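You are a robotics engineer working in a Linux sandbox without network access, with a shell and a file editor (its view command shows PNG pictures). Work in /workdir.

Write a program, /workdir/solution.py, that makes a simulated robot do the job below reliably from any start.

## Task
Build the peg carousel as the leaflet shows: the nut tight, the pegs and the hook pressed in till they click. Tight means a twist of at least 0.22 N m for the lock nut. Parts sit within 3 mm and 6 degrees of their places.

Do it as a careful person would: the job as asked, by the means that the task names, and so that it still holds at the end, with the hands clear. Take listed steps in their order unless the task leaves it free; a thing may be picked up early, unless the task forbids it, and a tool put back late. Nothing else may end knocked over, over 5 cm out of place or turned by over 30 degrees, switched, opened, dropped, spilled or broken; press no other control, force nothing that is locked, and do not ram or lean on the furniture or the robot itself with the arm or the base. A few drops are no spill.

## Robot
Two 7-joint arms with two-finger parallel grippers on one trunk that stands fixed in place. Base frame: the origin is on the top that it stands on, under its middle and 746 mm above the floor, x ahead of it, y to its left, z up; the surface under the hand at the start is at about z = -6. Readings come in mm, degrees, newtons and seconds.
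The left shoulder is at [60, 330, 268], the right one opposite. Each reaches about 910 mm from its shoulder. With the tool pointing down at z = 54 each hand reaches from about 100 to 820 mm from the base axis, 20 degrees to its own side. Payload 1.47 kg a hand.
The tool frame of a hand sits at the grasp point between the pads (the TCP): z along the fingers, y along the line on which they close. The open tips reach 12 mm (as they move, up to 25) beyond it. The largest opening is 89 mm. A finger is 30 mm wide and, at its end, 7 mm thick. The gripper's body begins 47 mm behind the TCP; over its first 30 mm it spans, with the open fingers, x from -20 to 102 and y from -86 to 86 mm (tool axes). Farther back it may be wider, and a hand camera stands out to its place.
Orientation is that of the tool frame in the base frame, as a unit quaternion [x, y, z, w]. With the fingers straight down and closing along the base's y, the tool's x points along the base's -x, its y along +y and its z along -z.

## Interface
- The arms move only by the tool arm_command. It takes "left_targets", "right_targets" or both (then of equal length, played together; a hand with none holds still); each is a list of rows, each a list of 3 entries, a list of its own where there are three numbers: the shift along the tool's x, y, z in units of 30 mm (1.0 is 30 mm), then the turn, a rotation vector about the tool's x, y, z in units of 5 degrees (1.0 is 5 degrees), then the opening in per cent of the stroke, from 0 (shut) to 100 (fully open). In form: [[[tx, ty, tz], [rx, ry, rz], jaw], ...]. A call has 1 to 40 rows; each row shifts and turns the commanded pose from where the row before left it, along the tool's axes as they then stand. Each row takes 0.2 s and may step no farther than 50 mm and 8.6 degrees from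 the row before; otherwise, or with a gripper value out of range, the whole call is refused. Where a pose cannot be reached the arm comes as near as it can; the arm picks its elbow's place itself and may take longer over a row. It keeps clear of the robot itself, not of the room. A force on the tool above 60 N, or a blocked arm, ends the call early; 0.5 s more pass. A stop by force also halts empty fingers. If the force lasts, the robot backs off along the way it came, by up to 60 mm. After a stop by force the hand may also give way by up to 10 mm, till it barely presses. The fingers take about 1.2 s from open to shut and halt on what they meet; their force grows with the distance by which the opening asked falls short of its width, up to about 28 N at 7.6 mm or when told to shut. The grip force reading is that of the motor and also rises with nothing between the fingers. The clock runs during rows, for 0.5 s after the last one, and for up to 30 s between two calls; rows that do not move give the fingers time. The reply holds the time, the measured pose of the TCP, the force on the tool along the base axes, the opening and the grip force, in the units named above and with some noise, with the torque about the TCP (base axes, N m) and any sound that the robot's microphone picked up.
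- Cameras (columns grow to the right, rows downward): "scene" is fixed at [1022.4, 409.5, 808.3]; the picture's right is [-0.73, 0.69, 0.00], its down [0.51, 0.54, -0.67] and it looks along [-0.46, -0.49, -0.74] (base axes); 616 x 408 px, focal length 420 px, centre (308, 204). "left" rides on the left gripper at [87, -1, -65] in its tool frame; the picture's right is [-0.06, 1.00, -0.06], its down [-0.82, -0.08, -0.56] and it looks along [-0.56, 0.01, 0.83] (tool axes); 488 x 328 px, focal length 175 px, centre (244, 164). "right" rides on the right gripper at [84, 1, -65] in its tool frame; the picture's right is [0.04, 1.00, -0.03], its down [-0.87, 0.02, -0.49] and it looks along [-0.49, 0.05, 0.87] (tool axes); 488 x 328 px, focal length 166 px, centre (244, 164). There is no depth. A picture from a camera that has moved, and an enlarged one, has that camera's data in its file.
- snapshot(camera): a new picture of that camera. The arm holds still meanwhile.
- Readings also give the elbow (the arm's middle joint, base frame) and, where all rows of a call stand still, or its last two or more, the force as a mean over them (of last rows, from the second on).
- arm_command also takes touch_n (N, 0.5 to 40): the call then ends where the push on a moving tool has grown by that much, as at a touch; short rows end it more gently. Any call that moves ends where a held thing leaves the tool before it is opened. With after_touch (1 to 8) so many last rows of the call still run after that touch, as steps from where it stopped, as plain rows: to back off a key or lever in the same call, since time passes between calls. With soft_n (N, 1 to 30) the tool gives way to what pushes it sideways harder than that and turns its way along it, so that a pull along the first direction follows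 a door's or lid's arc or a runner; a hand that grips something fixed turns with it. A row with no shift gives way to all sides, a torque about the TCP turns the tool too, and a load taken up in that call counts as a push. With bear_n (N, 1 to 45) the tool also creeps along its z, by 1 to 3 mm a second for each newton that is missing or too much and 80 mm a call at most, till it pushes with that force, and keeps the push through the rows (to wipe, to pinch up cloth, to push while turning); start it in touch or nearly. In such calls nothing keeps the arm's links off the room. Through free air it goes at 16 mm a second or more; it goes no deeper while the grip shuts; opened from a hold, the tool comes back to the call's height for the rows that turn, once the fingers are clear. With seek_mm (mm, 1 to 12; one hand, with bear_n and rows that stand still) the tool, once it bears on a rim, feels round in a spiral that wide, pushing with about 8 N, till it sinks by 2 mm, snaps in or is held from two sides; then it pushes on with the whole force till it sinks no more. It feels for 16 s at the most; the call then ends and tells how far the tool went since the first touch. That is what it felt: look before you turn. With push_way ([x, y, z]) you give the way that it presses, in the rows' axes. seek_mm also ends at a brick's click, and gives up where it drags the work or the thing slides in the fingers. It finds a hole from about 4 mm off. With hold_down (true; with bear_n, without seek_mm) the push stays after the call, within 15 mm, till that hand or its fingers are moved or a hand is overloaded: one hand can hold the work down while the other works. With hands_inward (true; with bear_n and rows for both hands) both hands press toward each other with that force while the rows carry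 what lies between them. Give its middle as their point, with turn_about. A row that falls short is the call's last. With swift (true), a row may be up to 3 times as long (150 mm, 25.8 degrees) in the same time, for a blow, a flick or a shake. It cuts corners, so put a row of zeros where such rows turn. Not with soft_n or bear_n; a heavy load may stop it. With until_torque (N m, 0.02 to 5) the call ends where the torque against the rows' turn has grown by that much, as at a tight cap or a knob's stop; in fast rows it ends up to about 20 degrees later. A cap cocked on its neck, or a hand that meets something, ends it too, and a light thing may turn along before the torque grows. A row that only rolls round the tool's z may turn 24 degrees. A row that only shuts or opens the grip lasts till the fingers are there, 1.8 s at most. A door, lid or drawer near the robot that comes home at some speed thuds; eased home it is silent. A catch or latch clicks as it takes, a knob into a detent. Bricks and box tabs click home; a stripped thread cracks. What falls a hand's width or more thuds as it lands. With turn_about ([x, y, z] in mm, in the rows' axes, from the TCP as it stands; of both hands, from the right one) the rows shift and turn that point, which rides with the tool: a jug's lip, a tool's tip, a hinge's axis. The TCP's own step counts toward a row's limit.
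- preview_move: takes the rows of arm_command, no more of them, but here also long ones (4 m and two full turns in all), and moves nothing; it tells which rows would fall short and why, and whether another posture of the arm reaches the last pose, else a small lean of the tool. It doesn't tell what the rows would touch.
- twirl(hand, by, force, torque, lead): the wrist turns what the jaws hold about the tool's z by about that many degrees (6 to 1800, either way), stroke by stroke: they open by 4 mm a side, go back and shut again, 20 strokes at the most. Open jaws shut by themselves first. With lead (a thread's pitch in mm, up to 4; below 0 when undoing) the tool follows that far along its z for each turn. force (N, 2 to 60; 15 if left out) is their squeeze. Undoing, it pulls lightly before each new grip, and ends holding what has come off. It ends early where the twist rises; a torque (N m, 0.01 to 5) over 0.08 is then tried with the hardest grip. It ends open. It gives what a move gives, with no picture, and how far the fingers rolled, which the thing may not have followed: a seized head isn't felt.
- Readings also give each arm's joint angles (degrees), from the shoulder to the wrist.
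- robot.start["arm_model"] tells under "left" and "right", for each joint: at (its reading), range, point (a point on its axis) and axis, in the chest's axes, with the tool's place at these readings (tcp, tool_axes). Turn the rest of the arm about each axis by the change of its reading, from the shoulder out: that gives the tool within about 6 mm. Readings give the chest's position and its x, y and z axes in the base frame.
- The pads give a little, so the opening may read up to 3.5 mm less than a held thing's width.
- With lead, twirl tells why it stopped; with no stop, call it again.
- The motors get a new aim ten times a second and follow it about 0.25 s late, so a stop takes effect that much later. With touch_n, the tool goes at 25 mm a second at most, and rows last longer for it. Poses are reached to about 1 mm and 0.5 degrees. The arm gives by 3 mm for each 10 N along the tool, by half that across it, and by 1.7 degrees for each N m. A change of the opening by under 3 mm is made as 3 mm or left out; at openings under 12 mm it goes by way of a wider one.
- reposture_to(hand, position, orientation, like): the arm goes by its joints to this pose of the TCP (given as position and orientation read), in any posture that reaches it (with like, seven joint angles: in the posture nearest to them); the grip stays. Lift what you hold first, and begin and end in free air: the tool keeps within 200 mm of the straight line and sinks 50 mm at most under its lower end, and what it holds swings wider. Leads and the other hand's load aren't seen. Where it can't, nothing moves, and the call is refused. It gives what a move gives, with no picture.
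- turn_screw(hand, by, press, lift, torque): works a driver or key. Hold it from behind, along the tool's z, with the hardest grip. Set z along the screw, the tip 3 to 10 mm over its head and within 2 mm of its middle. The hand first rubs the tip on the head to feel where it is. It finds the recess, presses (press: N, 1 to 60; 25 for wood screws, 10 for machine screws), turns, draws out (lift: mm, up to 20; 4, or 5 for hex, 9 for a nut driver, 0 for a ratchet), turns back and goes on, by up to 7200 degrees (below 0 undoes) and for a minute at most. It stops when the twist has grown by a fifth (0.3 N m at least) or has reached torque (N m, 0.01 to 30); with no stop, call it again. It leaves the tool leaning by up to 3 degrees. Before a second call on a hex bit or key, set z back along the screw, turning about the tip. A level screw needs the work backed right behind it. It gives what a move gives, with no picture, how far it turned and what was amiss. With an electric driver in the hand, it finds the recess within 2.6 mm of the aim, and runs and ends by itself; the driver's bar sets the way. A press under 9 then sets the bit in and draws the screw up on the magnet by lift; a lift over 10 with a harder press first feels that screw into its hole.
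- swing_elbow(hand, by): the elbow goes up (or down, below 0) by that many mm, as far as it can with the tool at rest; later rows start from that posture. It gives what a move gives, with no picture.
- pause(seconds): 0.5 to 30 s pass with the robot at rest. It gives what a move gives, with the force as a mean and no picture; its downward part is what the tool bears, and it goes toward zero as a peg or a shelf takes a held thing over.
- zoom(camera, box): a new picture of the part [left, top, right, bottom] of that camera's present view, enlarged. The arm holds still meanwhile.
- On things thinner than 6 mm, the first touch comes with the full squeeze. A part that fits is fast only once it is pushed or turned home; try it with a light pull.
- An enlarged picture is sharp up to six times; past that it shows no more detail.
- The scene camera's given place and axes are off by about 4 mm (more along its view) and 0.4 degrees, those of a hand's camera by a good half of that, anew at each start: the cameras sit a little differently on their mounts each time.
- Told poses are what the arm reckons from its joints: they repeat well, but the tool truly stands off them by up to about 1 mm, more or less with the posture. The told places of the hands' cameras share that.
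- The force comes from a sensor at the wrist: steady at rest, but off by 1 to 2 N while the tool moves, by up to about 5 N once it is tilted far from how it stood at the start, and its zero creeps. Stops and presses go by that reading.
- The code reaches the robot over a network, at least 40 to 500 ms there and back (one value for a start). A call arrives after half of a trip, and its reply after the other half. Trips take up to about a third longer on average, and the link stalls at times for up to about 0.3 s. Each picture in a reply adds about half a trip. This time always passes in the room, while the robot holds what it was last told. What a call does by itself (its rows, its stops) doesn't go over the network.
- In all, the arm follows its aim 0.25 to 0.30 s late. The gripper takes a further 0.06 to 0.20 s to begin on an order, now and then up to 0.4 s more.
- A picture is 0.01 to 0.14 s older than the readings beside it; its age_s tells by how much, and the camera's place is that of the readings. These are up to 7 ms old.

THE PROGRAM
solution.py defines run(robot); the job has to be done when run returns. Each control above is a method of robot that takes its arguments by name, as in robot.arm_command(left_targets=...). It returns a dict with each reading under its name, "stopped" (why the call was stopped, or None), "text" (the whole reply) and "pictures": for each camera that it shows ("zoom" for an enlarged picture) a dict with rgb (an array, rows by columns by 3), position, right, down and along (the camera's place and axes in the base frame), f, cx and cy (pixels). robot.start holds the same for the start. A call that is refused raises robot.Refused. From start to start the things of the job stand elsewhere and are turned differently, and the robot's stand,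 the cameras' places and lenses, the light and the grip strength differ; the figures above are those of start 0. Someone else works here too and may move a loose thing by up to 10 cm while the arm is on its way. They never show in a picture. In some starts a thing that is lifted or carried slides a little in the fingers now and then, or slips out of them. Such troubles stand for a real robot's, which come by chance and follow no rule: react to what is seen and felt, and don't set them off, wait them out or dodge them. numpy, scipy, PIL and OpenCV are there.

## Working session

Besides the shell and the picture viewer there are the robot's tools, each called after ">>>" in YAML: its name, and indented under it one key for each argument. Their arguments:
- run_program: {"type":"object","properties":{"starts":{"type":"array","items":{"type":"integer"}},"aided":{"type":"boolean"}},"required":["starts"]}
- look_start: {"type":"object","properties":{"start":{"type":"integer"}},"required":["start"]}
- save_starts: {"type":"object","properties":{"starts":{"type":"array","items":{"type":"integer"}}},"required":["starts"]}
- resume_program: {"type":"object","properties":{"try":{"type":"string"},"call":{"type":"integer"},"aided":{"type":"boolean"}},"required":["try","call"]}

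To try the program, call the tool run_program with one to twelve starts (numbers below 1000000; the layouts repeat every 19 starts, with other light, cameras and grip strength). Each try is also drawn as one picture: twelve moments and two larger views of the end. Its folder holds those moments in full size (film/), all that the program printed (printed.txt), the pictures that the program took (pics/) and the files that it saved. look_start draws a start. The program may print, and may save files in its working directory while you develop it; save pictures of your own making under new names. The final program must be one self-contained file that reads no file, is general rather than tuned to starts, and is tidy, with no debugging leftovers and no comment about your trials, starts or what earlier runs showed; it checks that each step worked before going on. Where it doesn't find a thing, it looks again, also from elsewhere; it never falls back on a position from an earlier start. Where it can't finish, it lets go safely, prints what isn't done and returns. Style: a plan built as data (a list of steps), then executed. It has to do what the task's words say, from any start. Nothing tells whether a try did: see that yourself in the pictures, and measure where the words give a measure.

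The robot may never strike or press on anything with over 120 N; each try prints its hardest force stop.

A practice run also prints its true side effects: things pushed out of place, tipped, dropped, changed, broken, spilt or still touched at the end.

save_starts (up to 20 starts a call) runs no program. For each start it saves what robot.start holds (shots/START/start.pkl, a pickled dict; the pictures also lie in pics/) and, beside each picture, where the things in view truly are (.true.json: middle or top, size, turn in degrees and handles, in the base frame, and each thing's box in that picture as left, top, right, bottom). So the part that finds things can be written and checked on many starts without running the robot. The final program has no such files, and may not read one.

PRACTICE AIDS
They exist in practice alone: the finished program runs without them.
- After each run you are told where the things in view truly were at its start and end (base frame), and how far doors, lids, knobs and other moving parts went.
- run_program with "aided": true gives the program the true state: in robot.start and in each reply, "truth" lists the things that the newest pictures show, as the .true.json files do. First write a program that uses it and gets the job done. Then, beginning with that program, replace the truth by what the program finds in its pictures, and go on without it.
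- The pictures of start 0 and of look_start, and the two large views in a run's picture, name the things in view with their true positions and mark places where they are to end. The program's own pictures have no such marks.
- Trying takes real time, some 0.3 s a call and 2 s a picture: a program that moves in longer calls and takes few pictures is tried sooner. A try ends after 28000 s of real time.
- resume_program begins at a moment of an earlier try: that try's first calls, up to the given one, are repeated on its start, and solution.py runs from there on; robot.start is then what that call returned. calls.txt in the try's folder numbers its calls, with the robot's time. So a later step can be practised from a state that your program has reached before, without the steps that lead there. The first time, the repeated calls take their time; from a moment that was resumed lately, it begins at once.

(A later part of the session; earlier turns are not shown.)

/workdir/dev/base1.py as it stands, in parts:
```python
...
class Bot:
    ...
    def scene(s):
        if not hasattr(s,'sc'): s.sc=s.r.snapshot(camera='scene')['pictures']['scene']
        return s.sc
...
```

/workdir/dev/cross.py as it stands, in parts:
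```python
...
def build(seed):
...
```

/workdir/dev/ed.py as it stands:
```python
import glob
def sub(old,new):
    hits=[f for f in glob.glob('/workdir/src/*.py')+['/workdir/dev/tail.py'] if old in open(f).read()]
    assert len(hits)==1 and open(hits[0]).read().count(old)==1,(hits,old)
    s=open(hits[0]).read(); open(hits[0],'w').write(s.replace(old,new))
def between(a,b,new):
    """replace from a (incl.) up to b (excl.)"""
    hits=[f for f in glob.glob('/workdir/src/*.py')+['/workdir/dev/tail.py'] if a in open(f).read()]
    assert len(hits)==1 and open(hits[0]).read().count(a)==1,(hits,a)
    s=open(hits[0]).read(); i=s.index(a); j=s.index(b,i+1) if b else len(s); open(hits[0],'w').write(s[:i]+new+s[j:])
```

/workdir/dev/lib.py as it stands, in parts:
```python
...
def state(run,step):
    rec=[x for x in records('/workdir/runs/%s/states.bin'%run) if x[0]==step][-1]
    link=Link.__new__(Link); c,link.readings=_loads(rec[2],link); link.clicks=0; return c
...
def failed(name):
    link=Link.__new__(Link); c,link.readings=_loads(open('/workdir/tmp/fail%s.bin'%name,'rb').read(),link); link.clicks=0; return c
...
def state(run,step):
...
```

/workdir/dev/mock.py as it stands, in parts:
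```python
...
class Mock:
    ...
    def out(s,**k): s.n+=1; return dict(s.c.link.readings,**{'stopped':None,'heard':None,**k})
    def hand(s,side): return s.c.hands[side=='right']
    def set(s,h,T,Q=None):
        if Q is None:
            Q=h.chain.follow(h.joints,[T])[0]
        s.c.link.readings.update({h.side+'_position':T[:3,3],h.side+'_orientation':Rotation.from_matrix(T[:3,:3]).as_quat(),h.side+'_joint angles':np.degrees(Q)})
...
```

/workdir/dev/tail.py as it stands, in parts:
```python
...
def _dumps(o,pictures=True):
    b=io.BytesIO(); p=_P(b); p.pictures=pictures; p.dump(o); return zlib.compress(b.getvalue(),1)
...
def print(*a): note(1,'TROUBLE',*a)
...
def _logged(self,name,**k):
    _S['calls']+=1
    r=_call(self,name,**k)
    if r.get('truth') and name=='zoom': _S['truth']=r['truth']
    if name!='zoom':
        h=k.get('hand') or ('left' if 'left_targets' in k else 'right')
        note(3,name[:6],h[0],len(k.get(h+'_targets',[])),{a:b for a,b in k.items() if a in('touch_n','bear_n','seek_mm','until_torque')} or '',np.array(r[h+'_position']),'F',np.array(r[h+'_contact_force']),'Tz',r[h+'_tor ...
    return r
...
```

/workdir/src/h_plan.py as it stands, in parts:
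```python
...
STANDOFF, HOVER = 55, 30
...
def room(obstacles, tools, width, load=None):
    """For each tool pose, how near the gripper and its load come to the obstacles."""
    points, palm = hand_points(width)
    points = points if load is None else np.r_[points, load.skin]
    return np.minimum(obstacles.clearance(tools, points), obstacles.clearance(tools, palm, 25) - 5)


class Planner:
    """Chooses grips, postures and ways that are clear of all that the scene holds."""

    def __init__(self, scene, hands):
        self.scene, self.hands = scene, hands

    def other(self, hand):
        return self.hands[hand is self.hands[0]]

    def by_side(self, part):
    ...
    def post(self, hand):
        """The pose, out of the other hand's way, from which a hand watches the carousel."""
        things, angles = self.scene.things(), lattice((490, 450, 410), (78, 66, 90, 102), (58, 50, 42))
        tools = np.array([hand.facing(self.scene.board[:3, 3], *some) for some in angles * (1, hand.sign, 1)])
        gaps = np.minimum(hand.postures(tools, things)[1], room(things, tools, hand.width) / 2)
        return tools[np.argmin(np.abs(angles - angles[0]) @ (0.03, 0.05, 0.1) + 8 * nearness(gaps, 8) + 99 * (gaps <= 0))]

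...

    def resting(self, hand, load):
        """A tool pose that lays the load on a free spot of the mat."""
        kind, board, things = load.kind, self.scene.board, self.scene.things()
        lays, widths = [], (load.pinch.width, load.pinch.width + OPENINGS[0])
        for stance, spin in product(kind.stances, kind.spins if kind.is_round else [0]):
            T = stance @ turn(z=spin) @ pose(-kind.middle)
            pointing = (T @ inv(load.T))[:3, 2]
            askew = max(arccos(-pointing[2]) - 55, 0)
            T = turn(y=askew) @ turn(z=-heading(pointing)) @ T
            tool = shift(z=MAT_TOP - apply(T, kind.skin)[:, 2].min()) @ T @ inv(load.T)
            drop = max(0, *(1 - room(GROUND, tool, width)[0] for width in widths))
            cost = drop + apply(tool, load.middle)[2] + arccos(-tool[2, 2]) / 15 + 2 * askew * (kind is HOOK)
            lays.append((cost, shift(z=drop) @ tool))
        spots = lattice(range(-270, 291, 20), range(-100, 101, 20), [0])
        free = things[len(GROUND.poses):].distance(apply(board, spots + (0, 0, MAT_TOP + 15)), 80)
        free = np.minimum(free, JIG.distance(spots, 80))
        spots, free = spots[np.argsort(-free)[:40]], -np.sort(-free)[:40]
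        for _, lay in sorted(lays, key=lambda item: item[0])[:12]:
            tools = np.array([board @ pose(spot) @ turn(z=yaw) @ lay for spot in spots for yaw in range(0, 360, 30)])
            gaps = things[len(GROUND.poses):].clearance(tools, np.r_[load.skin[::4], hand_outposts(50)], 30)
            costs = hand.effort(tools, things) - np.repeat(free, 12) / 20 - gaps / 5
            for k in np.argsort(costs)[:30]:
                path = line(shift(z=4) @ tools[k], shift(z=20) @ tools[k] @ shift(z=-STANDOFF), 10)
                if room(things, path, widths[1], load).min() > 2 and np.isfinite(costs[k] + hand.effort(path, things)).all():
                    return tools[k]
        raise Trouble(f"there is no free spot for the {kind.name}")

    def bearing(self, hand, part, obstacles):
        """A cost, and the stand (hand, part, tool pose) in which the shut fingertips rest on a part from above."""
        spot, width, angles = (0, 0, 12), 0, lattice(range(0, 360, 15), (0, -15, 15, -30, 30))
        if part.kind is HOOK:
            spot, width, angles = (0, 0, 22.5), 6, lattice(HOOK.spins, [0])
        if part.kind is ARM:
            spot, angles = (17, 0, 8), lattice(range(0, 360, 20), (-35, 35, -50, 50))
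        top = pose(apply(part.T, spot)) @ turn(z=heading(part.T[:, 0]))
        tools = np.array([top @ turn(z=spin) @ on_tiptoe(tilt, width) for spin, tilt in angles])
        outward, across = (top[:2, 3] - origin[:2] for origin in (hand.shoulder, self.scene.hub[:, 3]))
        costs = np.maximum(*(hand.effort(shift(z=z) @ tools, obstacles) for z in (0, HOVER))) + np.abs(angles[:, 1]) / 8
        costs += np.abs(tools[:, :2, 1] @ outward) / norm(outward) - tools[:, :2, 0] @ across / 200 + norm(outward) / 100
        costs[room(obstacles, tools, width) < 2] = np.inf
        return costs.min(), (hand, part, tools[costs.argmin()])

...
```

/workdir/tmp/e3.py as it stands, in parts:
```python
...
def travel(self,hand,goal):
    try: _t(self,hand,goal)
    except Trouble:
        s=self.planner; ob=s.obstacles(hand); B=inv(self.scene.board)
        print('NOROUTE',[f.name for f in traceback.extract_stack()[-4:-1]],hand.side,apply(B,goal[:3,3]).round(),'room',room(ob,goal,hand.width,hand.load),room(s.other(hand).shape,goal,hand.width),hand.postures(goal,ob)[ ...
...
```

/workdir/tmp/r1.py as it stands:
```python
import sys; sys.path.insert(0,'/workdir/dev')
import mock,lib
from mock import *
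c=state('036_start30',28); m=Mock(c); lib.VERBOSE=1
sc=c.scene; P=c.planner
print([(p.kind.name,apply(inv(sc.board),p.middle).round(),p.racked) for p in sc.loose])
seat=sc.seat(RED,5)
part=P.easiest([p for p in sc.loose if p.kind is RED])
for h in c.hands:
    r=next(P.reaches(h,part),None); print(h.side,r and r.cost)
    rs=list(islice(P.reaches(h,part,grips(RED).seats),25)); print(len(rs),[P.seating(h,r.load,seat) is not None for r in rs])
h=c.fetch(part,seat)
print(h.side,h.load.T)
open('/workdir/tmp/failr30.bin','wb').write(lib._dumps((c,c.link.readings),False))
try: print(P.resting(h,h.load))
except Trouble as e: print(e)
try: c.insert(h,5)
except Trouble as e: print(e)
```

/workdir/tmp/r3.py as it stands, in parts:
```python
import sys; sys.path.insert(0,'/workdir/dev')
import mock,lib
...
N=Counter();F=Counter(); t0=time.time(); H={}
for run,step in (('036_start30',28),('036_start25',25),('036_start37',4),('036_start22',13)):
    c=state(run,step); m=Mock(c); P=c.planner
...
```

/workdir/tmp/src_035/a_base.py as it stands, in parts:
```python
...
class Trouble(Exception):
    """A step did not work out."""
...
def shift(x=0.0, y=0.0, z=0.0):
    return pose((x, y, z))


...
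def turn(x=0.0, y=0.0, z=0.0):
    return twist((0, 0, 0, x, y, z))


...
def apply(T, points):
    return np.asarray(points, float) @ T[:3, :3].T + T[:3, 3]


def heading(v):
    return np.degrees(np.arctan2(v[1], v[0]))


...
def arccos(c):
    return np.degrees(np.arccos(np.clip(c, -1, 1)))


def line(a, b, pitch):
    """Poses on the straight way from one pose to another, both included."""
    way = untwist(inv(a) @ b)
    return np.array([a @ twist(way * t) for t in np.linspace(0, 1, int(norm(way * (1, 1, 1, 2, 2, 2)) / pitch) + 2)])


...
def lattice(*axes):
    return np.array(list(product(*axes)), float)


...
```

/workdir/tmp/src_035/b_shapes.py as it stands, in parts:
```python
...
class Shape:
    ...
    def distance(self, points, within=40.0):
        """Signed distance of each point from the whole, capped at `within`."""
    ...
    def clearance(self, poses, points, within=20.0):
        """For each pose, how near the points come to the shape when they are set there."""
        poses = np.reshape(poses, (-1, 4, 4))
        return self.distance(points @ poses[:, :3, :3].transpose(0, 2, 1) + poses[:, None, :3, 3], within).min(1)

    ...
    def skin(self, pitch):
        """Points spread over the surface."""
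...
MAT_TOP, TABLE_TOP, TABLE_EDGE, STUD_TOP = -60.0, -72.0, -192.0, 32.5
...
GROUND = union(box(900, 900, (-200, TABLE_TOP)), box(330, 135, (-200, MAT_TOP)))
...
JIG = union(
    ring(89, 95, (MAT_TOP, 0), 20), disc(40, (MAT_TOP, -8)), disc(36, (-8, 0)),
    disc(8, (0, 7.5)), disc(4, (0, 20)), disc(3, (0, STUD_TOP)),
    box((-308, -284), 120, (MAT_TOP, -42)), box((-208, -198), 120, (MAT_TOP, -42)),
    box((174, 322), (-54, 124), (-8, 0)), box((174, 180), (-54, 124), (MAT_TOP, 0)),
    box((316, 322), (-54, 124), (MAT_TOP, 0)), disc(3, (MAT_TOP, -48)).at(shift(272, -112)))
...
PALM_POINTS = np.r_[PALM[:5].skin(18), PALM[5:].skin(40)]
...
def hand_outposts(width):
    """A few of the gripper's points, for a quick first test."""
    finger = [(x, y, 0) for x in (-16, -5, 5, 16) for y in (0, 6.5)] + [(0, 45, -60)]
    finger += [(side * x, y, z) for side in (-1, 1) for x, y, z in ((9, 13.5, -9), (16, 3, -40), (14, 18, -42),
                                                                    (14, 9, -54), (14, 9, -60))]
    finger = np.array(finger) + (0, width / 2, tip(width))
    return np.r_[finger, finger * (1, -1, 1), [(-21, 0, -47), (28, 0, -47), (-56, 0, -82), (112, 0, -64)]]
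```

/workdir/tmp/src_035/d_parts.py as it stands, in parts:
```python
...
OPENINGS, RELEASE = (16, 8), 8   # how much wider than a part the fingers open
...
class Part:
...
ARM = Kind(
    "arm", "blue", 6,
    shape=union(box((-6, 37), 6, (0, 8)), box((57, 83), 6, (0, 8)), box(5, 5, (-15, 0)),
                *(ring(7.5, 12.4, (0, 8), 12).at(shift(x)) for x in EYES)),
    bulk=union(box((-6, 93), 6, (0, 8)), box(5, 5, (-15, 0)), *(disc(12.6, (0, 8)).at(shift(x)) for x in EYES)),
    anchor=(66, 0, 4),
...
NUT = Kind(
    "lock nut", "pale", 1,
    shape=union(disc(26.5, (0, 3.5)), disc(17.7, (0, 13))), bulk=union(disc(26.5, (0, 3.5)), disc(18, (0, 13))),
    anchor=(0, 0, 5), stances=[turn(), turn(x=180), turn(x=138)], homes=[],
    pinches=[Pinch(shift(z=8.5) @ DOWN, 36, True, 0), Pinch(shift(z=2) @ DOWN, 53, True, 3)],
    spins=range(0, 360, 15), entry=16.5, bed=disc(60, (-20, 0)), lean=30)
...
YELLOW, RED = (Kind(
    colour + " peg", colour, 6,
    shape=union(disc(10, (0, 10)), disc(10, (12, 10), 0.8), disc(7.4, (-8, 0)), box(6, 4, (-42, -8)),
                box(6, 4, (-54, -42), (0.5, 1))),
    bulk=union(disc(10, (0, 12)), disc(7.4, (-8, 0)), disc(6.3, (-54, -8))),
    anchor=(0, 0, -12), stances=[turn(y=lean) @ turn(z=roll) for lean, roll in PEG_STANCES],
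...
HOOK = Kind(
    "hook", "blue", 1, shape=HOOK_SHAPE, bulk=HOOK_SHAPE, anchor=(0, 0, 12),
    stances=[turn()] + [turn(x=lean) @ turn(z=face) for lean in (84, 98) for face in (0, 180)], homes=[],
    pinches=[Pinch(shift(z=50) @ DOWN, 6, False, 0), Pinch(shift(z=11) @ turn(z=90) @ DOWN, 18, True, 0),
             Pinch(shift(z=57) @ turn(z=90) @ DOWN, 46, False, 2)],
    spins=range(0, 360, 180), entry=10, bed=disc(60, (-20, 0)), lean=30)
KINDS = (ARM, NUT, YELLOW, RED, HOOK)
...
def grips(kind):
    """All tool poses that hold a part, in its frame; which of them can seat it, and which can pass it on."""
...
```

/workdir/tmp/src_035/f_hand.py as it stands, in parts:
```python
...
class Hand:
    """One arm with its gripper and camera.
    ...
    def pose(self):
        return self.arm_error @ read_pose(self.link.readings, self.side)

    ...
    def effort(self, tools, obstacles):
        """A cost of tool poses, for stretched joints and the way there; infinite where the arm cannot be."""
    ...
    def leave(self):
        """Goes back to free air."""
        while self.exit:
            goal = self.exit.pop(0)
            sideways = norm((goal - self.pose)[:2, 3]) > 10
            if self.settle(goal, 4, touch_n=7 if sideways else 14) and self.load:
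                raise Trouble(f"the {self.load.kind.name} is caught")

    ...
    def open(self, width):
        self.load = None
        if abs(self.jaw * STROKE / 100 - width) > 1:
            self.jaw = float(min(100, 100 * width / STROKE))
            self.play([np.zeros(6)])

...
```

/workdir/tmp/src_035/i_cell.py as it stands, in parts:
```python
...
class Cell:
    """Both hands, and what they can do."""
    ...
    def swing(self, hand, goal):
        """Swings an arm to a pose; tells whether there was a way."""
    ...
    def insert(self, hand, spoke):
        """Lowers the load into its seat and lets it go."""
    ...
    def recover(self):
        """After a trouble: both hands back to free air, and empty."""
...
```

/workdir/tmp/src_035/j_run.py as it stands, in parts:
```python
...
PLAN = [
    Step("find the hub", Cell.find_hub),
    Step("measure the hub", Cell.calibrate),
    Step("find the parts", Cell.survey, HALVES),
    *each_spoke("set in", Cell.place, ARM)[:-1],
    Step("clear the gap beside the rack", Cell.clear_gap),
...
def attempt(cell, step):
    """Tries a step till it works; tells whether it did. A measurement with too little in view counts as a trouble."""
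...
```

```bash
cd /workdir && export OMP_NUM_THREADS=1 OPENBLAS_NUM_THREADS=1 && cat > tmp/r4.py <<'E'
import sys; sys.path.insert(0,'/workdir/dev')
import mock,lib
from mock import *
rng=np.random.default_rng(0)
for run,step in (('036_start30',28),('036_start25',25),('036_start37',4),('036_start22',13)):
    c=state(run,step); m=Mock(c); P=self=c.planner
    for i in range(36):
        kind=[RED,ARM,RED,HOOK,RED,NUT][i%6]; hand=c.hands[rng.integers(2)]; t=grips(kind)
        pi=int(rng.integers(len(kind.pinches))); ok=np.flatnonzero((t.pinches==pi)); ok=ok[np.argsort(t.costs[ok])[:len(ok)//2+1]]
        k=rng.choice(ok); pinch=kind.pinches[pi]
        T=inv(t.tools[k])@(turn(z=rng.uniform(0,360)) if kind.is_round else np.eye(4))
        pv=pose((T@pinch.frame)[:3,3]); T=pv@shift(rng.normal(0,1),0,rng.normal(0,1))@turn(y=rng.normal(0,5))@inv(pv)@T
        load=Part(kind,T,pinch)
        if kind is RED and (run,pi,hand.side,t.groups[k]%1000) in (('036_start30',0,'left',16),('036_start22',1,'left',211)):
            kind, board, things = load.kind, self.scene.board, self.scene.things()
            lays, widths = [], (load.pinch.width, load.pinch.width + OPENINGS[0])
            for stance, spin in product(kind.stances, kind.spins if kind.is_round else [0]):
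                T = stance @ turn(z=spin) @ pose(-kind.middle)
                pointing = (T @ inv(load.T))[:3, 2]
                askew = max(arccos(-pointing[2]) - 55, 0)
                T = turn(y=askew) @ turn(z=-heading(pointing)) @ T
                tool = shift(z=MAT_TOP - apply(T, kind.skin)[:, 2].min()) @ T @ inv(load.T)
                drop = max(0, *(1 - room(GROUND, tool, width)[0] for width in widths))
                cost = drop + apply(tool, load.middle)[2] + arccos(-tool[2, 2]) / 15 + 2 * askew * (kind is HOOK)
                lays.append((cost, shift(z=drop) @ tool))
            for co, lay in sorted(lays, key=lambda item: item[0])[:12:4]:
                spots = lattice(range(-270, 291, 20), range(-100, 101, 20), [0])
                free = things[len(GROUND.poses):].distance(apply(board, spots + (0, 0, MAT_TOP + 15)), 80)
                free = np.minimum(free, JIG.distance(spots, 80))
                spots, free = spots[np.argsort(-free)[:40]], -np.sort(-free)[:40]
                tools = np.array([board @ pose(spot) @ turn(z=yaw) @ lay for spot in spots for yaw in range(0, 360, 30)])
                gaps = things[len(GROUND.poses):].clearance(tools, np.r_[load.skin[::4], hand_outposts(50)], 30)
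                costs = hand.effort(tools, things) - np.repeat(free, 12) / 20 - gaps / 5
                print(co,lay[2],np.isfinite(costs).sum(),(gaps>3).sum(),(np.isfinite(costs)&(gaps>3)).sum(),spots[:5,:2].tolist(),free[[0,-1]])
                o=[]
                for k in np.argsort(costs)[:12]:
                    path = line(shift(z=4) @ tools[k], shift(z=20) @ tools[k] @ shift(z=-STANDOFF), 10)
                    o.append((round(gaps[k]),round(room(things, path, widths[1], load).min()),round(things.clearance(path,PALM_POINTS).min()),int(np.isfinite(hand.effort(path, things)).all())))
                print(o)
E
python tmp/r4.py
```

```text
-40.27368467330443 [  0.74   0.36  -0.57 -23.69] 125 148 7 [[-130.0, -100.0], [-130.0, 100.0], [-130.0, -80.0], [-130.0, 80.0], [110.0, 100.0]] [68. 34.]
[(16, -2, 3, 1), (6, -2, 3, 1), (0, -9, -4, 1), (6, -8, -3, 1), (0, -9, -4, 1), (1, -9, -4, 1), (-3, -8, -3, 1), (5, -11, -6, 1), (1, -6, 1, 1), (0, -13, -8, 1), (-2, -10, -5, 1), (0, -8, -3, 1)]
-40.05827653640804 [  0.78   0.26  -0.57 -23.76] 136 129 8 [[-130.0, -100.0], [-130.0, 100.0], [-130.0, -80.0], [-130.0, 80.0], [110.0, 100.0]] [68. 34.]
[(13, 0, 5, 1), (1, -9, -4, 1), (7, -1, 4, 1), (9, -9, -4, 1), (4, -9, -4, 1), (-1, -10, -5, 1), (4, -9, -4, 1), (2, -8, -3, 1), (-2, -10, -5, 1), (1, -7, -2, 1), (-1, -9, -4, 1), (-2, -9, -4, 1)]
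-39.51096414457989 [  0.64   0.51  -0.57 -22.21] 118 120 5 [[-130.0, -100.0], [-130.0, 100.0], [-130.0, -80.0], [-130.0, 80.0], [110.0, 100.0]] [68. 34.]
[(7, -3, 2, 1), (7, -3, 2, 1), (5, -8, -3, 1), (2, -14, -9, 1), (4, -9, -4, 1), (2, -9, -4, 1), (0, -9, -4, 1), (-1, -10, -5, 1), (-3, -9, -4, 1), (-1, -11, -6, 1), (2, -2, 5, 1), (3, -6, -1, 1)]
-41.89805914079163 [  0.82  -0.    -0.57 -31.76] 221 120 20 [[-130.0, -100.0], [130.0, -100.0], [-130.0, -80.0], [110.0, -100.0], [-110.0, -100.0]] [68. 34.]
[(21, -7, -2, 1), (14, -5, 0, 1), (21, 5, 20, 0), (9, -7, -2, 1), (1, -7, -2, 1), (4, -7, -2, 1), (9, -9, -4, 1), (-1, -7, -2, 1), (9, -9, -4, 1), (6, -11, -6, 1), (8, 5, 16, 0), (6, -6, -1, 1)]
-41.89805914079163 [  0.82   0.    -0.57 -31.76] 221 120 20 [[-130.0, -100.0], [130.0, -100.0], [-130.0, -80.0], [110.0, -100.0], [-110.0, -100.0]] [68. 34.]
[(21, -7, -2, 1), (14, -5, 0, 1), (21, 5, 20, 0), (9, -7, -2, 1), (1, -7, -2, 1), (4, -7, -2, 1), (9, -9, -4, 1), (-1, -7, -2, 1), (9, -9, -4, 1), (6, -11, -6, 1), (8, 5, 16, 0), (6, -6, -1, 1)]
-41.898059140791624 [  0.82   0.    -0.57 -31.76] 221 120 20 [[-130.0, -100.0], [130.0, -100.0], [-130.0, -80.0], [110.0, -100.0], [-110.0, -100.0]] [68. 34.]
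[(21, -7, -2, 1), (14, -5, 0, 1), (21, 5, 20, 0), (9, -7, -2, 1), (1, -7, -2, 1), (4, -7, -2, 1), (9, -9, -4, 1), (-1, -7, -2, 1), (9, -9, -4, 1), (6, -11, -6, 1), (8, 5, 16, 0), (6, -6, -1, 1)]
```

```bash
cd /workdir && export OMP_NUM_THREADS=1 OPENBLAS_NUM_THREADS=1 && grep -n "PALM_POINTS =" src/*.py && python - <<'E'
import sys; sys.path.insert(0,'dev')
from ed import *
between('''    def resting(self, hand, load):''','''    def bearing(self''','''    def resting(self, hand, load):
        """A tool pose that lays the load on a free spot of the mat."""
        board, things, opening = self.scene.board, self.scene.things(), load.pinch.width + OPENINGS[0]
        standing, spots = things[len(GROUND.poses):], lattice(range(-270, 291, 20), range(-100, 101, 20), [0])
        free = np.minimum(standing.distance(apply(board, spots + (0, 0, MAT_TOP + 15)), 80), JIG.distance(spots, 80))
        spots, free = spots[np.argsort(-free)[:40]], -np.sort(-free)[:40]
        for lay in (lay for most_tilt in (55, 35, 15) for lay in lays(load, most_tilt)[:3]):
            tools = np.array([board @ pose(spot) @ turn(z=yaw) @ lay for spot in spots for yaw in range(0, 360, 30)])
            gaps = standing.clearance(tools, np.r_[load.skin[::4], hand_outposts(50), PALM_POINTS[::9]], 30)
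            costs = hand.effort(tools, things) - np.repeat(free, 12) / 20 - gaps / 5
            for k in np.argsort(costs)[:20]:
                path = line(shift(z=4) @ tools[k], shift(z=20) @ tools[k] @ shift(z=-STANDOFF), 10)
                if room(things, path, opening, load).min() > 2 and np.isfinite(costs[k] + hand.effort(path, things)).all():
                    return tools[k]
        raise Trouble(f"there is no free spot for the {load.kind.name}")

''')
sub('''class Planner:
''','''def lays(load, most_tilt):
    """The tool poses that lay a load on the mat at the board's origin; first those from which it has least to fall."""
    kind, found = load.kind, []
    for stance, spin in product(kind.stances, kind.spins if kind.is_round else [0]):
        T = stance @ turn(z=spin) @ pose(-kind.middle)
        pointing = (T @ inv(load.T))[:3, 2]
        askew = max(arccos(-pointing[2]) - most_tilt, 0)
        T = turn(y=askew) @ turn(z=-heading(pointing)) @ T
        tool = shift(z=MAT_TOP - apply(T, kind.skin)[:, 2].min()) @ T @ inv(load.T)
        drop = max(0, *(1 - room(GROUND, tool, load.pinch.width + extra)[0] for extra in (0, OPENINGS[0])))
        cost = drop + apply(tool, load.middle)[2] + arccos(-tool[2, 2]) / 15 + 2 * askew * (kind is HOOK)
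        found.append((cost, shift(z=drop) @ tool))
    return [tool for _, tool in sorted(found, key=lambda item: item[0])]


class Planner:
''')
E
python - <<'E'
import sys; sys.path.insert(0,'/workdir/dev')
from lib import *
print(len(PALM_POINTS))
E
python tmp/r3.py 0;  python tmp/r3.py 1
```

```text
src/b_shapes.py:138:PALM_POINTS = np.r_[PALM[:5].skin(18), PALM[5:].skin(40)]
416
Counter() 94.45963501930237
('arm', 0) [(0, 285, 122, -43), (0, 256, -129, -107), (0, 256, -154, -105), (0, 255, -250, -101), (0, 1, -126, -105)] 5
('arm', 1) [(12, 166, 110, 104), (10, 196, 165, -99), (10, 151, -134, -99), (0, 91, 113, -106), (0, 91, -136, -96)] 7
('arm', 2) [(0, 165, 149, -106), (0, 60, -130, 100), (0, 16, 135, -102)] 3
('arm', 3) [(11, 30, -133, 92), (5, 166, 116, -104), (0, 211, 138, -100), (0, 210, -136, 4)] 4
('arm', 4) [(0, 211, -250, 75), (0, 210, 130, -95), (0, 181, -132, -96), (0, 165, -129, -95), (0, 90, 136, -95)] 5
('hook', 0) [(0, 346, 131, -99), (0, 331, -131, -99), (0, 331, -131, -100), (0, 255, 110, -95), (0, 76, 126, -100)] 6
('hook', 1) [(35, 136, -245, -81), (10, 226, 126, -76), (8, 76, 105, -98), (6, 301, -133, -103), (0, 300, 126, -96)] 9
('hook', 2) [(48, 151, -125, -101), (3, 300, -151, 24), (0, 345, -130, -98), (0, 286, 111, -104), (0, 271, -133, -103)] 9
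('lock nut', 0) [(0, 346, -130, -99), (0, 345, 110, -100), (0, 345, -129, -99), (0, 345, -130, -99), (0, 16, -130, 100)] 11
('lock nut', 1) [(16, 345, -130, -100), (10, 286, -130, -80), (8, 166, 130, -100), (8, 0, -129, -100), (7, 330, 109, -100)] 13
('red peg', 0) [(21, 225, -143, -44), (4, 136, -123, -95), (3, 136, -123, -95), (0, 345, 133, -105), (0, 345, -132, 86)] 28
('red peg', 1) [(6, 226, -122, -99), (6, 121, 102, -101), (4, 165, -102, -99), (4, 121, -126, -92), (2, 121, 126, -92)] 19
('red peg', 2) [(7, 0, 109, -108), (6, 346, 112, -72), (5, 330, -153, -92), (5, 316, 107, -87), (5, 16, -125, 86)] 25
Counter() 74.32988572120667
('arm', 0) [(10, 211, -125, -100), (5, 241, -127, -78), (0, 271, -123, -103), (0, 226, 112, -98)] 4
('arm', 1) [(4, 166, 166, -102), (0, 150, 135, -103), (0, 76, -136, 102), (0, 0, 109, 104)] 4
('arm', 2) [(1, 31, 132, -103), (0, 330, -124, 97), (0, 286, 123, -103), (0, 285, -124, -105), (0, 270, 126, -92)] 7
('arm', 3) [(1, 181, 116, -104), (1, 180, -129, -91), (0, 256, -151, -80), (0, 165, 122, -103)] 4
('arm', 4) [(0, 195, -129, -95), (0, 180, -129, -95), (0, 180, -129, -95), (0, 136, -150, -64), (0, 105, -133, 72)] 5
('hook', 0) [(8, 300, 111, -100), (1, 270, -146, -97), (1, 91, -126, -103), (0, 346, -128, -99), (0, 331, -128, 100)] 10
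('hook', 1) [(8, 135, -129, -44), (5, 136, -126, -96), (2, 90, -131, 95), (0, 286, 134, -100), (0, 240, 126, -96)] 7
('hook', 2) [(22, 316, -153, -103), (18, 30, -134, -80), (4, 31, -94, 101), (2, 270, -134, -101), (1, 120, 125, -98)] 7
('lock nut', 0) [(0, 345, -129, 99), (0, 30, -129, 99), (0, 1, 110, -99), (0, 1, 109, -80), (0, 1, -130, 100)] 10
('lock nut', 1) [(21, 330, -129, -99), (19, 31, 90, -100), (16, 330, -130, -100), (14, 1, -129, -99), (9, 16, 109, -99)] 14
('red peg', 0) [(9, 136, -123, -95), (5, 225, 102, -100), (4, 226, -122, -100), (2, 271, -138, -99), (1, 135, -123, -95)] 19
('red peg', 1) [(10, 241, 101, -100), (6, 271, 101, -99), (6, 120, 126, -92), (3, 255, -122, -98), (2, 61, 116, -104)] 27
('red peg', 2) [(5, 135, -132, 107), (5, 120, 162, -100), (4, 181, 127, -107), (4, 0, -134, -93), (3, 315, -130, 107)] 26
```

```bash
cd /workdir && export OMP_NUM_THREADS=1 OPENBLAS_NUM_THREADS=1; cat dev/stress.py; sed -n 80,120p dev/lib.py; cat src/g_scene.py
```

```text
"""random rest poses against edges -> mock place(); usage: stress.py KIND seed count"""
import mock,lib
from mock import *
OLD=box(214,(-4,12),(-6,311)).at(LEAFLET_LEAN)
def prepared(run,step):
    c=state(run,step); f=c.scene.furniture[0]
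    if len(f.poses)==2: c.scene.furniture[0]=LEAFLET.at(f.poses[0]@inv(OLD.poses[0]))
    return c
RUNS=[r.split('/')[-1] for r in sorted(glob.glob('/workdir/runs/029_*')+glob.glob('/workdir/runs/031_*'))]
def sample_case(name,seed):
    rng=np.random.default_rng(seed); run=RUNS[rng.integers(len(RUNS))]
    kind,step,args,xs={'peg':(RED,29,(RED,0),(-120,420)),'hook':(HOOK,35,(HOOK,),(-120,420)),'arm':(ARM,8,(ARM,0),(-400,120)),'nut':(NUT,10,(NUT,),(-400,400))}[name]
    c=prepared(run,step); sc=c.scene; B=sc.board; sc.loose=[p for p in sc.loose if p.kind is not kind]
    while True:
        st={'peg':turn(y=83.7)@turn(z=90*rng.integers(2)),'hook':turn(x=95)@turn(z=180*rng.integers(2)),'nut':turn(),
            'arm':[turn(y=8),turn(x=180),turn(y=-4)@turn(x=90)][rng.integers(3)]}[name]
        T=shift(rng.uniform(*xs),rng.uniform(-175,240))@turn(z=rng.uniform(0,360) if rng.random()<.5 else 90*rng.integers(4)+rng.normal(0,6))@st
        for floor in (TABLE_TOP,MAT_TOP):
            U=B@shift(z=floor-apply(T,kind.skin)[:,2].min())@T; sk=apply(U,kind.skin)
            if sc.things().distance(sk).min()>-.3: break
        else: continue
        q=apply(inv(B),sk); m=q.mean(0)
        if floor==MAT_TOP and (abs(m[0])>315 or abs(m[1])>120): continue
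        if norm(m[:2])<95 or (174<m[0]<322 and -54<m[1]<124): continue
        if apply(inv(sc.furniture[0].poses[0]@inv(LEAFLET.poses[0])),sk.mean(0))[1]>0 and abs(m[0])<330: continue
        if sc.solids[1+(floor==MAT_TOP):].distance(sk).min()<4: break
    p=Part(kind,U); sc.loose.append(p); c.expected=len(sc.parts)
    return run,c,p,Step('x',Cell.place,args)
if __name__=='__main__':
    name=sys.argv[1]; seeds=eval(sys.argv[2]); lib.ATTEMPTS=8
    for seed in seeds:
        run,c,p,step=sample_case(name,seed); Mock(c); B=c.scene.board; m=apply(inv(B),p.middle).round(); ax=(inv(B)@p.T)[:,0 if name=='arm' else 2]
        out=[]; t0=time.time()
        def pr(t):
            out.append(' '.join(t.split()[-4:]))
            if sum('get at' in o or 'at the' in o for o in out)>1: raise StopIteration
        lib.print=pr
        try: ok=attempt(c,step)
        except StopIteration: ok=False
        print(name,seed,run[9:],m,round(heading(ax)),'ok' if ok else 'FAIL','%.0fs'%(time.time()-t0),'|'.join(out),flush=True)
        _,photos,sc=_kept(run,k)
        wood=np.concatenate([p.at(p.rgb,apply(sc.board,lattice(range(-380,381,10),(-175,-155),[TABLE_TOP]))) for p in photos])
        W[float(photos[0].white[0])]=np.median(chroma(wood/photos[0].white),0)
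    return W
def patch(run,x):
    if run<'019':
        for p in (x[1] if len(x)==3 else x[3]): p.wood=woods(run)[float(p.white[0])]
    return x
def kept(run,n): return patch(run,_kept(run,n))
def allkept(run):
    for n,(name,b) in enumerate(records('/workdir/runs/%s/keeps.bin'%run)): yield n,name,patch(run,_loads(b))

_state=state
def state(run,step):
    c=_state(run,step)
    for h in c.hands:
        if not hasattr(h,'aim'): h.aim,h.shunned=h.pose,[]
    if c.scene and c.scene.furniture is None: c.scene.furniture=[]
    if run<'019' and c.scene:
        for h in c.hands:
            h.walls=BEYOND.at(c.scene.board)
            if step>2: h.wood=woods(run)[float(h.white[0])]
    return c
def fresh(st):
    run=latest(st); c=state(run,3)
    if run<'019': refurnish(c,run); c.scene.loose=_loads(open('/workdir/tmp/loose%d.bin'%st,'rb').read())
    return c


# ---------------------------------------------------------------- what is where

NUDGES = np.array([shift(x, y) @ turn(z=yaw) for x, y, yaw
                   in sorted(lattice(range(-20, 21, 2), range(-20, 21, 2), range(-27, 28, 3)), key=norm)])


class Scene:
    """The board and the things round it, the loose parts, and the parts built in by (kind, spoke)."""

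    def __init__(self, board, furniture):
        self.board = self.hub = board
        self.jig, self.furniture = union(GROUND, JIG).at(board), furniture
        self.loose, self.built = [], {}

    @property
    def solids(self):
        return union(self.jig, *self.furniture)

    @property
    def parts(self):
        return self.loose + list(self.built.values())

    @property
    def arms(self):
        return {spoke: part for (kind, spoke), part in self.built.items() if kind is ARM}

    @property
    def hub_corners(self):
        return apply(self.hub, lattice((-25, 25), (-25, 25), [0]))

    def things(self, *but):
        return union(self.solids, *(part.bulk for part in self.parts if part not in but))

    def seat(self, kind, spoke):
        """The pose in which a part is let go on the carousel."""
        if kind is ARM:
            return self.hub @ turn(z=60 * spoke) @ shift(SOCKET_RADIUS)
        if kind in (NUT, HOOK):
            return self.hub @ shift(z=THREAD_START if kind is NUT else HOOK_HOME)
        return self.arms[spoke].T @ shift(EYES[kind is RED], 0, 8)

    def askew(self, spoke):
        """How far an arm's outer eye lies beside its place."""
        return abs(apply(inv(self.seat(ARM, spoke)) @ self.arms[spoke].T, (EYES[1], 0, 0))[1])

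    def refit(self, part, photos, **options):
        """A part's pose in these photos, or None if they show that it is not near where it was."""
        kind, others = part.kind, self.things(part)
        photos = [photo.behind(others) for photo in photos]
        fits = [locate(Part(kind, part.T @ turn(z=spin)), photos, **options)
                for spin in (range(0, 180, 30) if kind in (YELLOW, RED) else [0])]
        T, met = max(fits, key=lambda fit: fit[1].mean())
        note(2, 'refit', kind.name, met.mean(), len(met), untwist(inv(part.T) @ T), keep=(kind, part.T, T, photos))
        if len(met) < 30:
            return part.T
        if kind.is_round:
            T = T @ turn(z=heading((inv(T) @ part.T)[:, 0]))
        return T if met.mean() > kind.proof - 0.1 else None

    def confirm(self, part, photos, **options):
        """Tells whether a loose part is near where it was, and follows it; if it is not, it is struck off."""
        if part.racked:
            options = {"slack": (2, 2, 0.05, 0.05, 0.05, 3), "pivot": pose(part.middle), "shape": part.kind.top}
        T = self.refit(part, photos, **options)
        if T is None or (part.racked and norm(apply(T, part.kind.middle) - part.middle) > 5):
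            self.loose.remove(part)
            return False
        part.T = T
        return True

    def spot_carousel(self, photos):
        """The hub's rough pose, by the colours at points on its top, off its top and on the arms."""
        def around(*spots):
            return np.concatenate([apply(turn(z=60 * k), spots) for k in range(6)])

        probes = [("white", around((27, 15.5, 0), (29.5, 11.5, 0), (29.5, -11.5, 0)), 1),
                  ("white", around((38, 22, 0), (27, 0, 0), (22, 2.5, 0), (22, -2.5, 0)), -1)]
        probes += [("blue", apply(inv(self.hub) @ arm.T, lattice((12, 25, 65, 78), (-3.5, 3.5), [8])), 0.7)
                   for arm in self.arms.values()]
        poses, others, score, most = self.hub @ NUDGES, self.things(*self.arms.values()), np.zeros(len(NUDGES)), 20
        for (colour, points, weight), photo in product(probes, photos):
            for point in points[photo.behind(others).sees(apply(self.hub, points))]:
                score += weight * sample(photo.score(colour), [photo.project(poses[:, :3] @ np.r_[point, 1])])[0]
                most += max(weight, 0)
        return poses[score.argmax() if score.max() > score[0] + 0.15 * most else 0]

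    def follow_board(self):
        """The hub has little play in its cup: where it has gone farther, the board has slid, with all on it."""
        drift = (self.hub - self.board)[:3, 3]
        if norm(drift) > 2.5:
            note(1, 'BOARD MOVED', drift)
            for part in self.loose:
                if GROUND[1:].at(self.board).distance(part.middle * (1, 1, 0) - (0, 0, 50)) < 0:
                    part.T = pose(drift) @ part.T
            self.board, self.jig = pose(drift) @ self.board, self.jig.at(pose(drift))

    def inspect(self, photos):
        """Follows the carousel, which may turn in its cup, and the arms, which have play in their sockets."""
        arms, before, self.hub = self.arms, self.hub, self.spot_carousel(photos)
        if len(arms) < ARM.count:
            things = union(self.jig, *(arm.bulk.at(self.hub @ inv(before)) for arm in arms.values()))
            T, met = fit_edges(socket_outline, [photo.layers("white") for photo in photos], self.hub,
                               [photo.behind(things) for photo in photos], (1, 1, 0.1, 0.01, 0.01, 4), (3, 2, 1, 0.7))
        else:
            star = union(*(ARM.top.at(inv(before) @ arm.T) for arm in arms.values()))
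            T, met = locate(Part(ARM, self.hub), [photo.behind(self.things(*arms.values())) for photo in photos],
                            (0.7, 0.7, 0.05, 0.01, 0.01, 2), (5, 3, 2), self.hub, star)
        note(2, 'hub', met.mean(), len(met), untwist(inv(self.hub) @ T))
        self.hub = T if met.mean() > 0.55 and len(met) > 30 else self.hub
        for part in self.built.values():
            part.T = self.hub @ inv(before) @ part.T
        for arm in arms.values():
            T = self.refit(arm, photos, slack=(0.7, 0.7, 0.05, 0.01, 0.01, 2), reaches=(5, 3, 2, 1), pivot=arm.T)
            arm.T = arm.T if T is None else T
        if len(arms) == ARM.count:
            tenons = apply(inv(self.hub), [arms[spoke].T[:3, 3] for spoke in range(6)])
            middle = tenons.mean(0) * (1, 1, 0)
            self.hub = self.hub @ pose(middle) @ turn(z=wrap(heading((tenons - middle).T), 60).mean())
        for (kind, spoke), part in self.built.items():
            if kind in (YELLOW, RED):
                part.T = self.seat(kind, spoke)
        self.follow_board()
```

```bash
cd /workdir && export OMP_NUM_THREADS=1 OPENBLAS_NUM_THREADS=1 && python - <<'E'
import sys; sys.path.insert(0,'dev')
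from ed import *
between('''    def travel(self, hand, goal):''','''    def swing(self''','''    def travel(self, hand, goal):
        """Takes a hand to a pose in free air; if need be, by way of a step toward the hub, the air over it or its post."""
        hand.leave()
        hand.aim, overhead = goal, pose(self.scene.board[:3, 3] + (0, 0, 170), goal[:3, :3])
        inward = pose(70 * turn(z=heading((overhead - hand.pose)[:, 3]))[:3, 0]) @ hand.pose
        if not self.swing(hand, goal) and not any(self.swing(hand, via) and self.swing(hand, goal)
                                                  for via in (inward, overhead, self.planner.post(hand))):
            raise Trouble(f"the {hand.side} arm has no free way")

''')
E
python tmp/r1.py | tail -3
cat > dev/fuzz.py <<'E'
"""mock runs with injected faults; usage: fuzz.py 'range(a,b)'"""
import cross,lib,mock
from cross import *
rng=None; C=None; LOG=[]
STANCE={'peg':lambda:turn(y=83.7)@turn(z=90*rng.integers(2)),'hook':lambda:turn(x=95)@turn(z=180*rng.integers(2)),'nut':lambda:turn(),
        'arm':lambda:[turn(y=8),turn(x=180),turn(y=-4)@turn(x=90)][rng.integers(3)]}
def settle(sc,kind,near,spread,but=None):
    B=sc.board; m=apply(inv(B),near); th=sc.things(but)
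    for i in range(5000):
        T=pose(np.r_[m[:2]+rng.normal(0,spread+i*.3,2),0])@turn(z=rng.uniform(0,360))@STANCE[kind.name.split()[-1]]()@pose(-kind.middle)
        U=B@shift(z=MAT_TOP-apply(T,kind.skin)[:,2].min())@T; sk=apply(U,kind.skin); q=apply(inv(B),sk).mean(0)
        if abs(q[0])<315 and abs(q[1])<120 and norm(q[:2])>95 and not(164<q[0]<332 and -64<q[1]<134) and th[2:].distance(sk).min()>6: return U
_pd=Cell.put_down
def put_down(s,h):
    n=len(s.scene.loose)
    try: _pd(s,h)
    finally:
        if len(s.scene.loose)>n:
            p=s.scene.loose[-1]; sk=apply(inv(s.scene.board),p.skin)
            if sk[:,2].max()-MAT_TOP>30 and not(p.kind is HOOK and p.T[2,2]>.95): p.T=settle(s.scene,p.kind,p.middle,10,p)
            else: p.T=shift(z=MAT_TOP-sk[:,2].min())@p.T
Cell.put_down=put_down
_cg=Cell.check_grip
def check_grip(s,h,ph):
    if rng.random()<.04*LV: raise Trouble('INJ grip')
    _cg(s,h,ph); L=h.load; pv=pose((L.T@L.pinch.frame)[:3,3]); k=3 if rng.random()<.15 else 1
    L.T=pv@shift(rng.normal(0,.7*k),0,rng.normal(0,.7*k))@turn(y=rng.normal(0,3*k))@inv(pv)@L.T
Cell.check_grip=check_grip
_j=Hand.jump
def jump(h,*a,**k):
    _j(h,*a,**k)
    if h.load and rng.random()<.025*LV:
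        L=h.load; h.load=None; h.link.readings[h.side+'_gripper_width']=0
        C.scene.loose.append(Part(L.kind,settle(C.scene,L.kind,h.pose[:3,3],40))); raise Trouble('INJ slip')
    if rng.random()<.004*LV: raise Trouble('INJ stop')
Hand.jump=jump
_e=Hand.enter
def enter(h,way):
    _e(h,way)
    if rng.random()<.03*LV: raise Trouble('INJ met')
Hand.enter=enter
_gr=Hand.grasp
def grasp(h,part,pinch):
    if rng.random()<.03*LV: h.open(pinch.width+10); raise Trouble('INJ miss')
    _gr(h,part,pinch)
Hand.grasp=grasp
LV=float(os.environ.get('LV',2))
if __name__=='__main__':
    for seed in eval(sys.argv[1]):
        rng=np.random.default_rng(seed); run,c=build(1000+seed%19); C=c; Mock(c); out=[]; t0=time.time()
        for k in KINDS:
            while sum(p.kind is k for p in c.scene.loose)<k.count: c.scene.loose.append(Part(k,settle(c.scene,k,apply(c.scene.board,(150,-90,0)),40)))
        c.expected=20; most=0
        for step in PLAN[3:]:
            cur=[]
            def pr(t):
                cur.append(t); out.append(t.split(': ')[1].replace('the ','').replace(' peg',''))
                if len(cur)>3 and len(set(cur[-4:]))==1 and 'INJ' not in t:
                    open('/workdir/tmp/failz%d.bin'%seed,'wb').write(lib._dumps((c,c.link.readings),False))
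                if len(cur)>6 and len(set(cur[-7:]))==1: raise StopIteration
            lib.print=pr
            try: ok=attempt(c,step)
            except StopIteration: ok=False
            most=max(most,len(cur))
            if not ok:
                kind=step.arguments[0] if step.arguments else None
                out.append('FAIL@%d '%PLAN.index(step)+cur[-1]+str([apply(inv(c.scene.board),q.middle).round().tolist() for q in c.scene.loose if q.kind is kind])); break
        from collections import Counter
        print(seed,run[9:],'%.0fs'%(time.time()-t0),'most',most,'inj',sum('INJ' in o for o in out),' | '.join('%s x%d'%x for x in Counter(out).items() if 'INJ' not in x[0]),flush=True)
E
timeout 560 python dev/fuzz.py 'range(0,5)' 2>&1 | cut -c1-500
```

```text
 [  -0.48   -0.66   -0.57   50.67]
 [   0.      0.      0.      1.  ]]
lowered -0.5 [0. 0.] [-0.1 -1.3 -0.3]
0 133 137s most 4 inj 11 arm has to be taken anew x1 | yellow has slid too far to be passed on x1 | yellow has to be taken anew x1 | left arm has no free way x1
1 134 150s most 3 inj 13 arm has to be taken anew x1 | yellow has to be taken anew x1 | a red lay in way of yellow x1 | red has to be taken anew x1
2 135 102s most 3 inj 8 red has to be taken anew x2 | a hook lay in way of red x1
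3 136 130s most 3 inj 10 arm had to be raked out first x1 | red has to be taken anew x1 | a hook lay in way of red x1
```

```bash
cd /workdir && export OMP_NUM_THREADS=1 OPENBLAS_NUM_THREADS=1; nproc; LV=3 python dev/fuzz.py 'range(4,24)' > tmp/fz.out 2>&1; cut -c1-420 tmp/fz.out
```

```text
1
Still running in the background as job /tmp/bash_jobs.1000/ce488f6d3837 (pid 17652).
```

```bash
cd /workdir && sleep 570; cut -c1-420 tmp/fz.out
```

```text
4 137 186s most 7 inj 25 yellow has to be taken anew x1 | red has to be taken anew x1
5 138 91s most 35 inj 10 hook had to be raked out first x2 | list index out of range x15 | FAIL@8 clear the gap beside the rack: list index out of range[] x1
6 139 259s most 7 inj 21 arm had to be raked out first x1 | a yellow lay in way of red x1 | arm has to be taken anew x1 | red had to be raked out first x1 | left arm has no free way x1 | red has to be taken anew x1
7 102 108s most 3 inj 17 
8 141 118s most 5 inj 13 yellow has to be taken anew x1
9 47 138s most 3 inj 19 yellow has to be taken anew x1
10 105 139s most 4 inj 13 a hook lay in way of yellow x1 | yellow has to be taken anew x1 | yellow has slid too far to be passed on x1 | red has to be taken anew x1
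11 106 216s most 7 inj 17 arm has to be taken anew x2 | yellow had to be raked out first x1 | yellow has to be taken anew x1 | red has to be taken anew x1 | right arm has no free way x7 | FAIL@28 set in red peg 4: the right arm has no free way[[200.0, 12.0, -21.0], [296.0, 58.0, -21.0]] x1
```

```bash
cd /workdir && export OMP_NUM_THREADS=1 OPENBLAS_NUM_THREADS=1; cat > tmp/z1.py <<'E'
import sys; sys.path.insert(0,'/workdir/dev')
import mock,lib
from mock import *
c=failed('z'+sys.argv[1]); m=Mock(c); lib.VERBOSE=1; sc=c.scene; P=c.planner
for h in c.hands: print(h.side,apply(inv(sc.board),h.pose[:3,3]),(inv(sc.board)@h.pose)[:3,2],np.degrees(h.joints).round(),h.load and h.load.kind.name,h.width,len(h.exit))
step=PLAN[int(sys.argv[2])]
try: c.recover(); print('recovered'); step.action(c,*step.arguments)
except Exception: traceback.print_exc()
E
python tmp/z1.py 5 8 2>&1 | tail -22; python tmp/z1.py 11 28 2>&1 | tail -22; cut -c1-420 tmp/fz.out | tail -n +9
```

```text
Traceback (most recent call last):
  File "/workdir/tmp/z1.py", line 4, in <module>
    c=failed('z'+sys.argv[1]); m=Mock(c); lib.VERBOSE=1; sc=c.scene; P=c.planner
  File "/workdir/dev/lib.py", line 70, in failed
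    link=Link.__new__(Link); c,link.readings=_loads(open('/workdir/tmp/fail%s.bin'%name,'rb').read(),link); link.clicks=0; return c
                                                    ~~~~^^^^^^^^^^^^^^^^^^^^^^^^^^^^^^^^^^^^^
FileNotFoundError: [Errno 2] No such file or directory: '/workdir/tmp/failz5.bin'
Traceback (most recent call last):
  File "/workdir/tmp/z1.py", line 7, in <module>
    try: c.recover(); print('recovered'); step.action(c,*step.arguments)
         ~~~~~~~~~^^
  File "/workdir/src/i_cell.py", line 531, in recover
    self.put_down(hand)
    ~~~~~~~~~~~~~^^^^^^
  File "/workdir/src/i_cell.py", line 336, in put_down
    self.travel(hand, shift(z=20) @ tool @ shift(z=-STANDOFF))
    ~~~~~~~~~~~^^^^^^^^^^^^^^^^^^^^^^^^^^^^^^^^^^^^^^^^^^^^^^^
  File "/workdir/src/i_cell.py", line 41, in travel
    raise Trouble(f"the {hand.side} arm has no free way")
lib.Trouble: the right arm has no free way
left [299.85   9.24 263.42] [-0.62 -0.01 -0.79] [ 4. 12.  1. 91. 38. 83. 77.] None 28 0
right [297.8   98.69 100.72] [ 0.07 -0.25 -0.97] [ 53.  29.  -1.  90. -14.  52.  58.] red peg 20 0
12 107 707s most 37 inj 42 arm has to be taken anew x1 | a hook lay in way of yellow x1 | yellow has to be taken anew x1 | yellow has slid too far to be passed on x1 | yellow had to be raked out first x1 | hook had to be raked out first x1 | list index out of range x17 | FAIL@37 set the hook on: list index out of range[[127.0, 8.0, -53.0]] x1
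13 51 208s most 9 inj 41 
14 71 182s most 9 inj 21 arm has to be taken anew x1 | yellow has to be taken anew x2 | red has to be taken anew x1 | hook had to be raked out first x6
```

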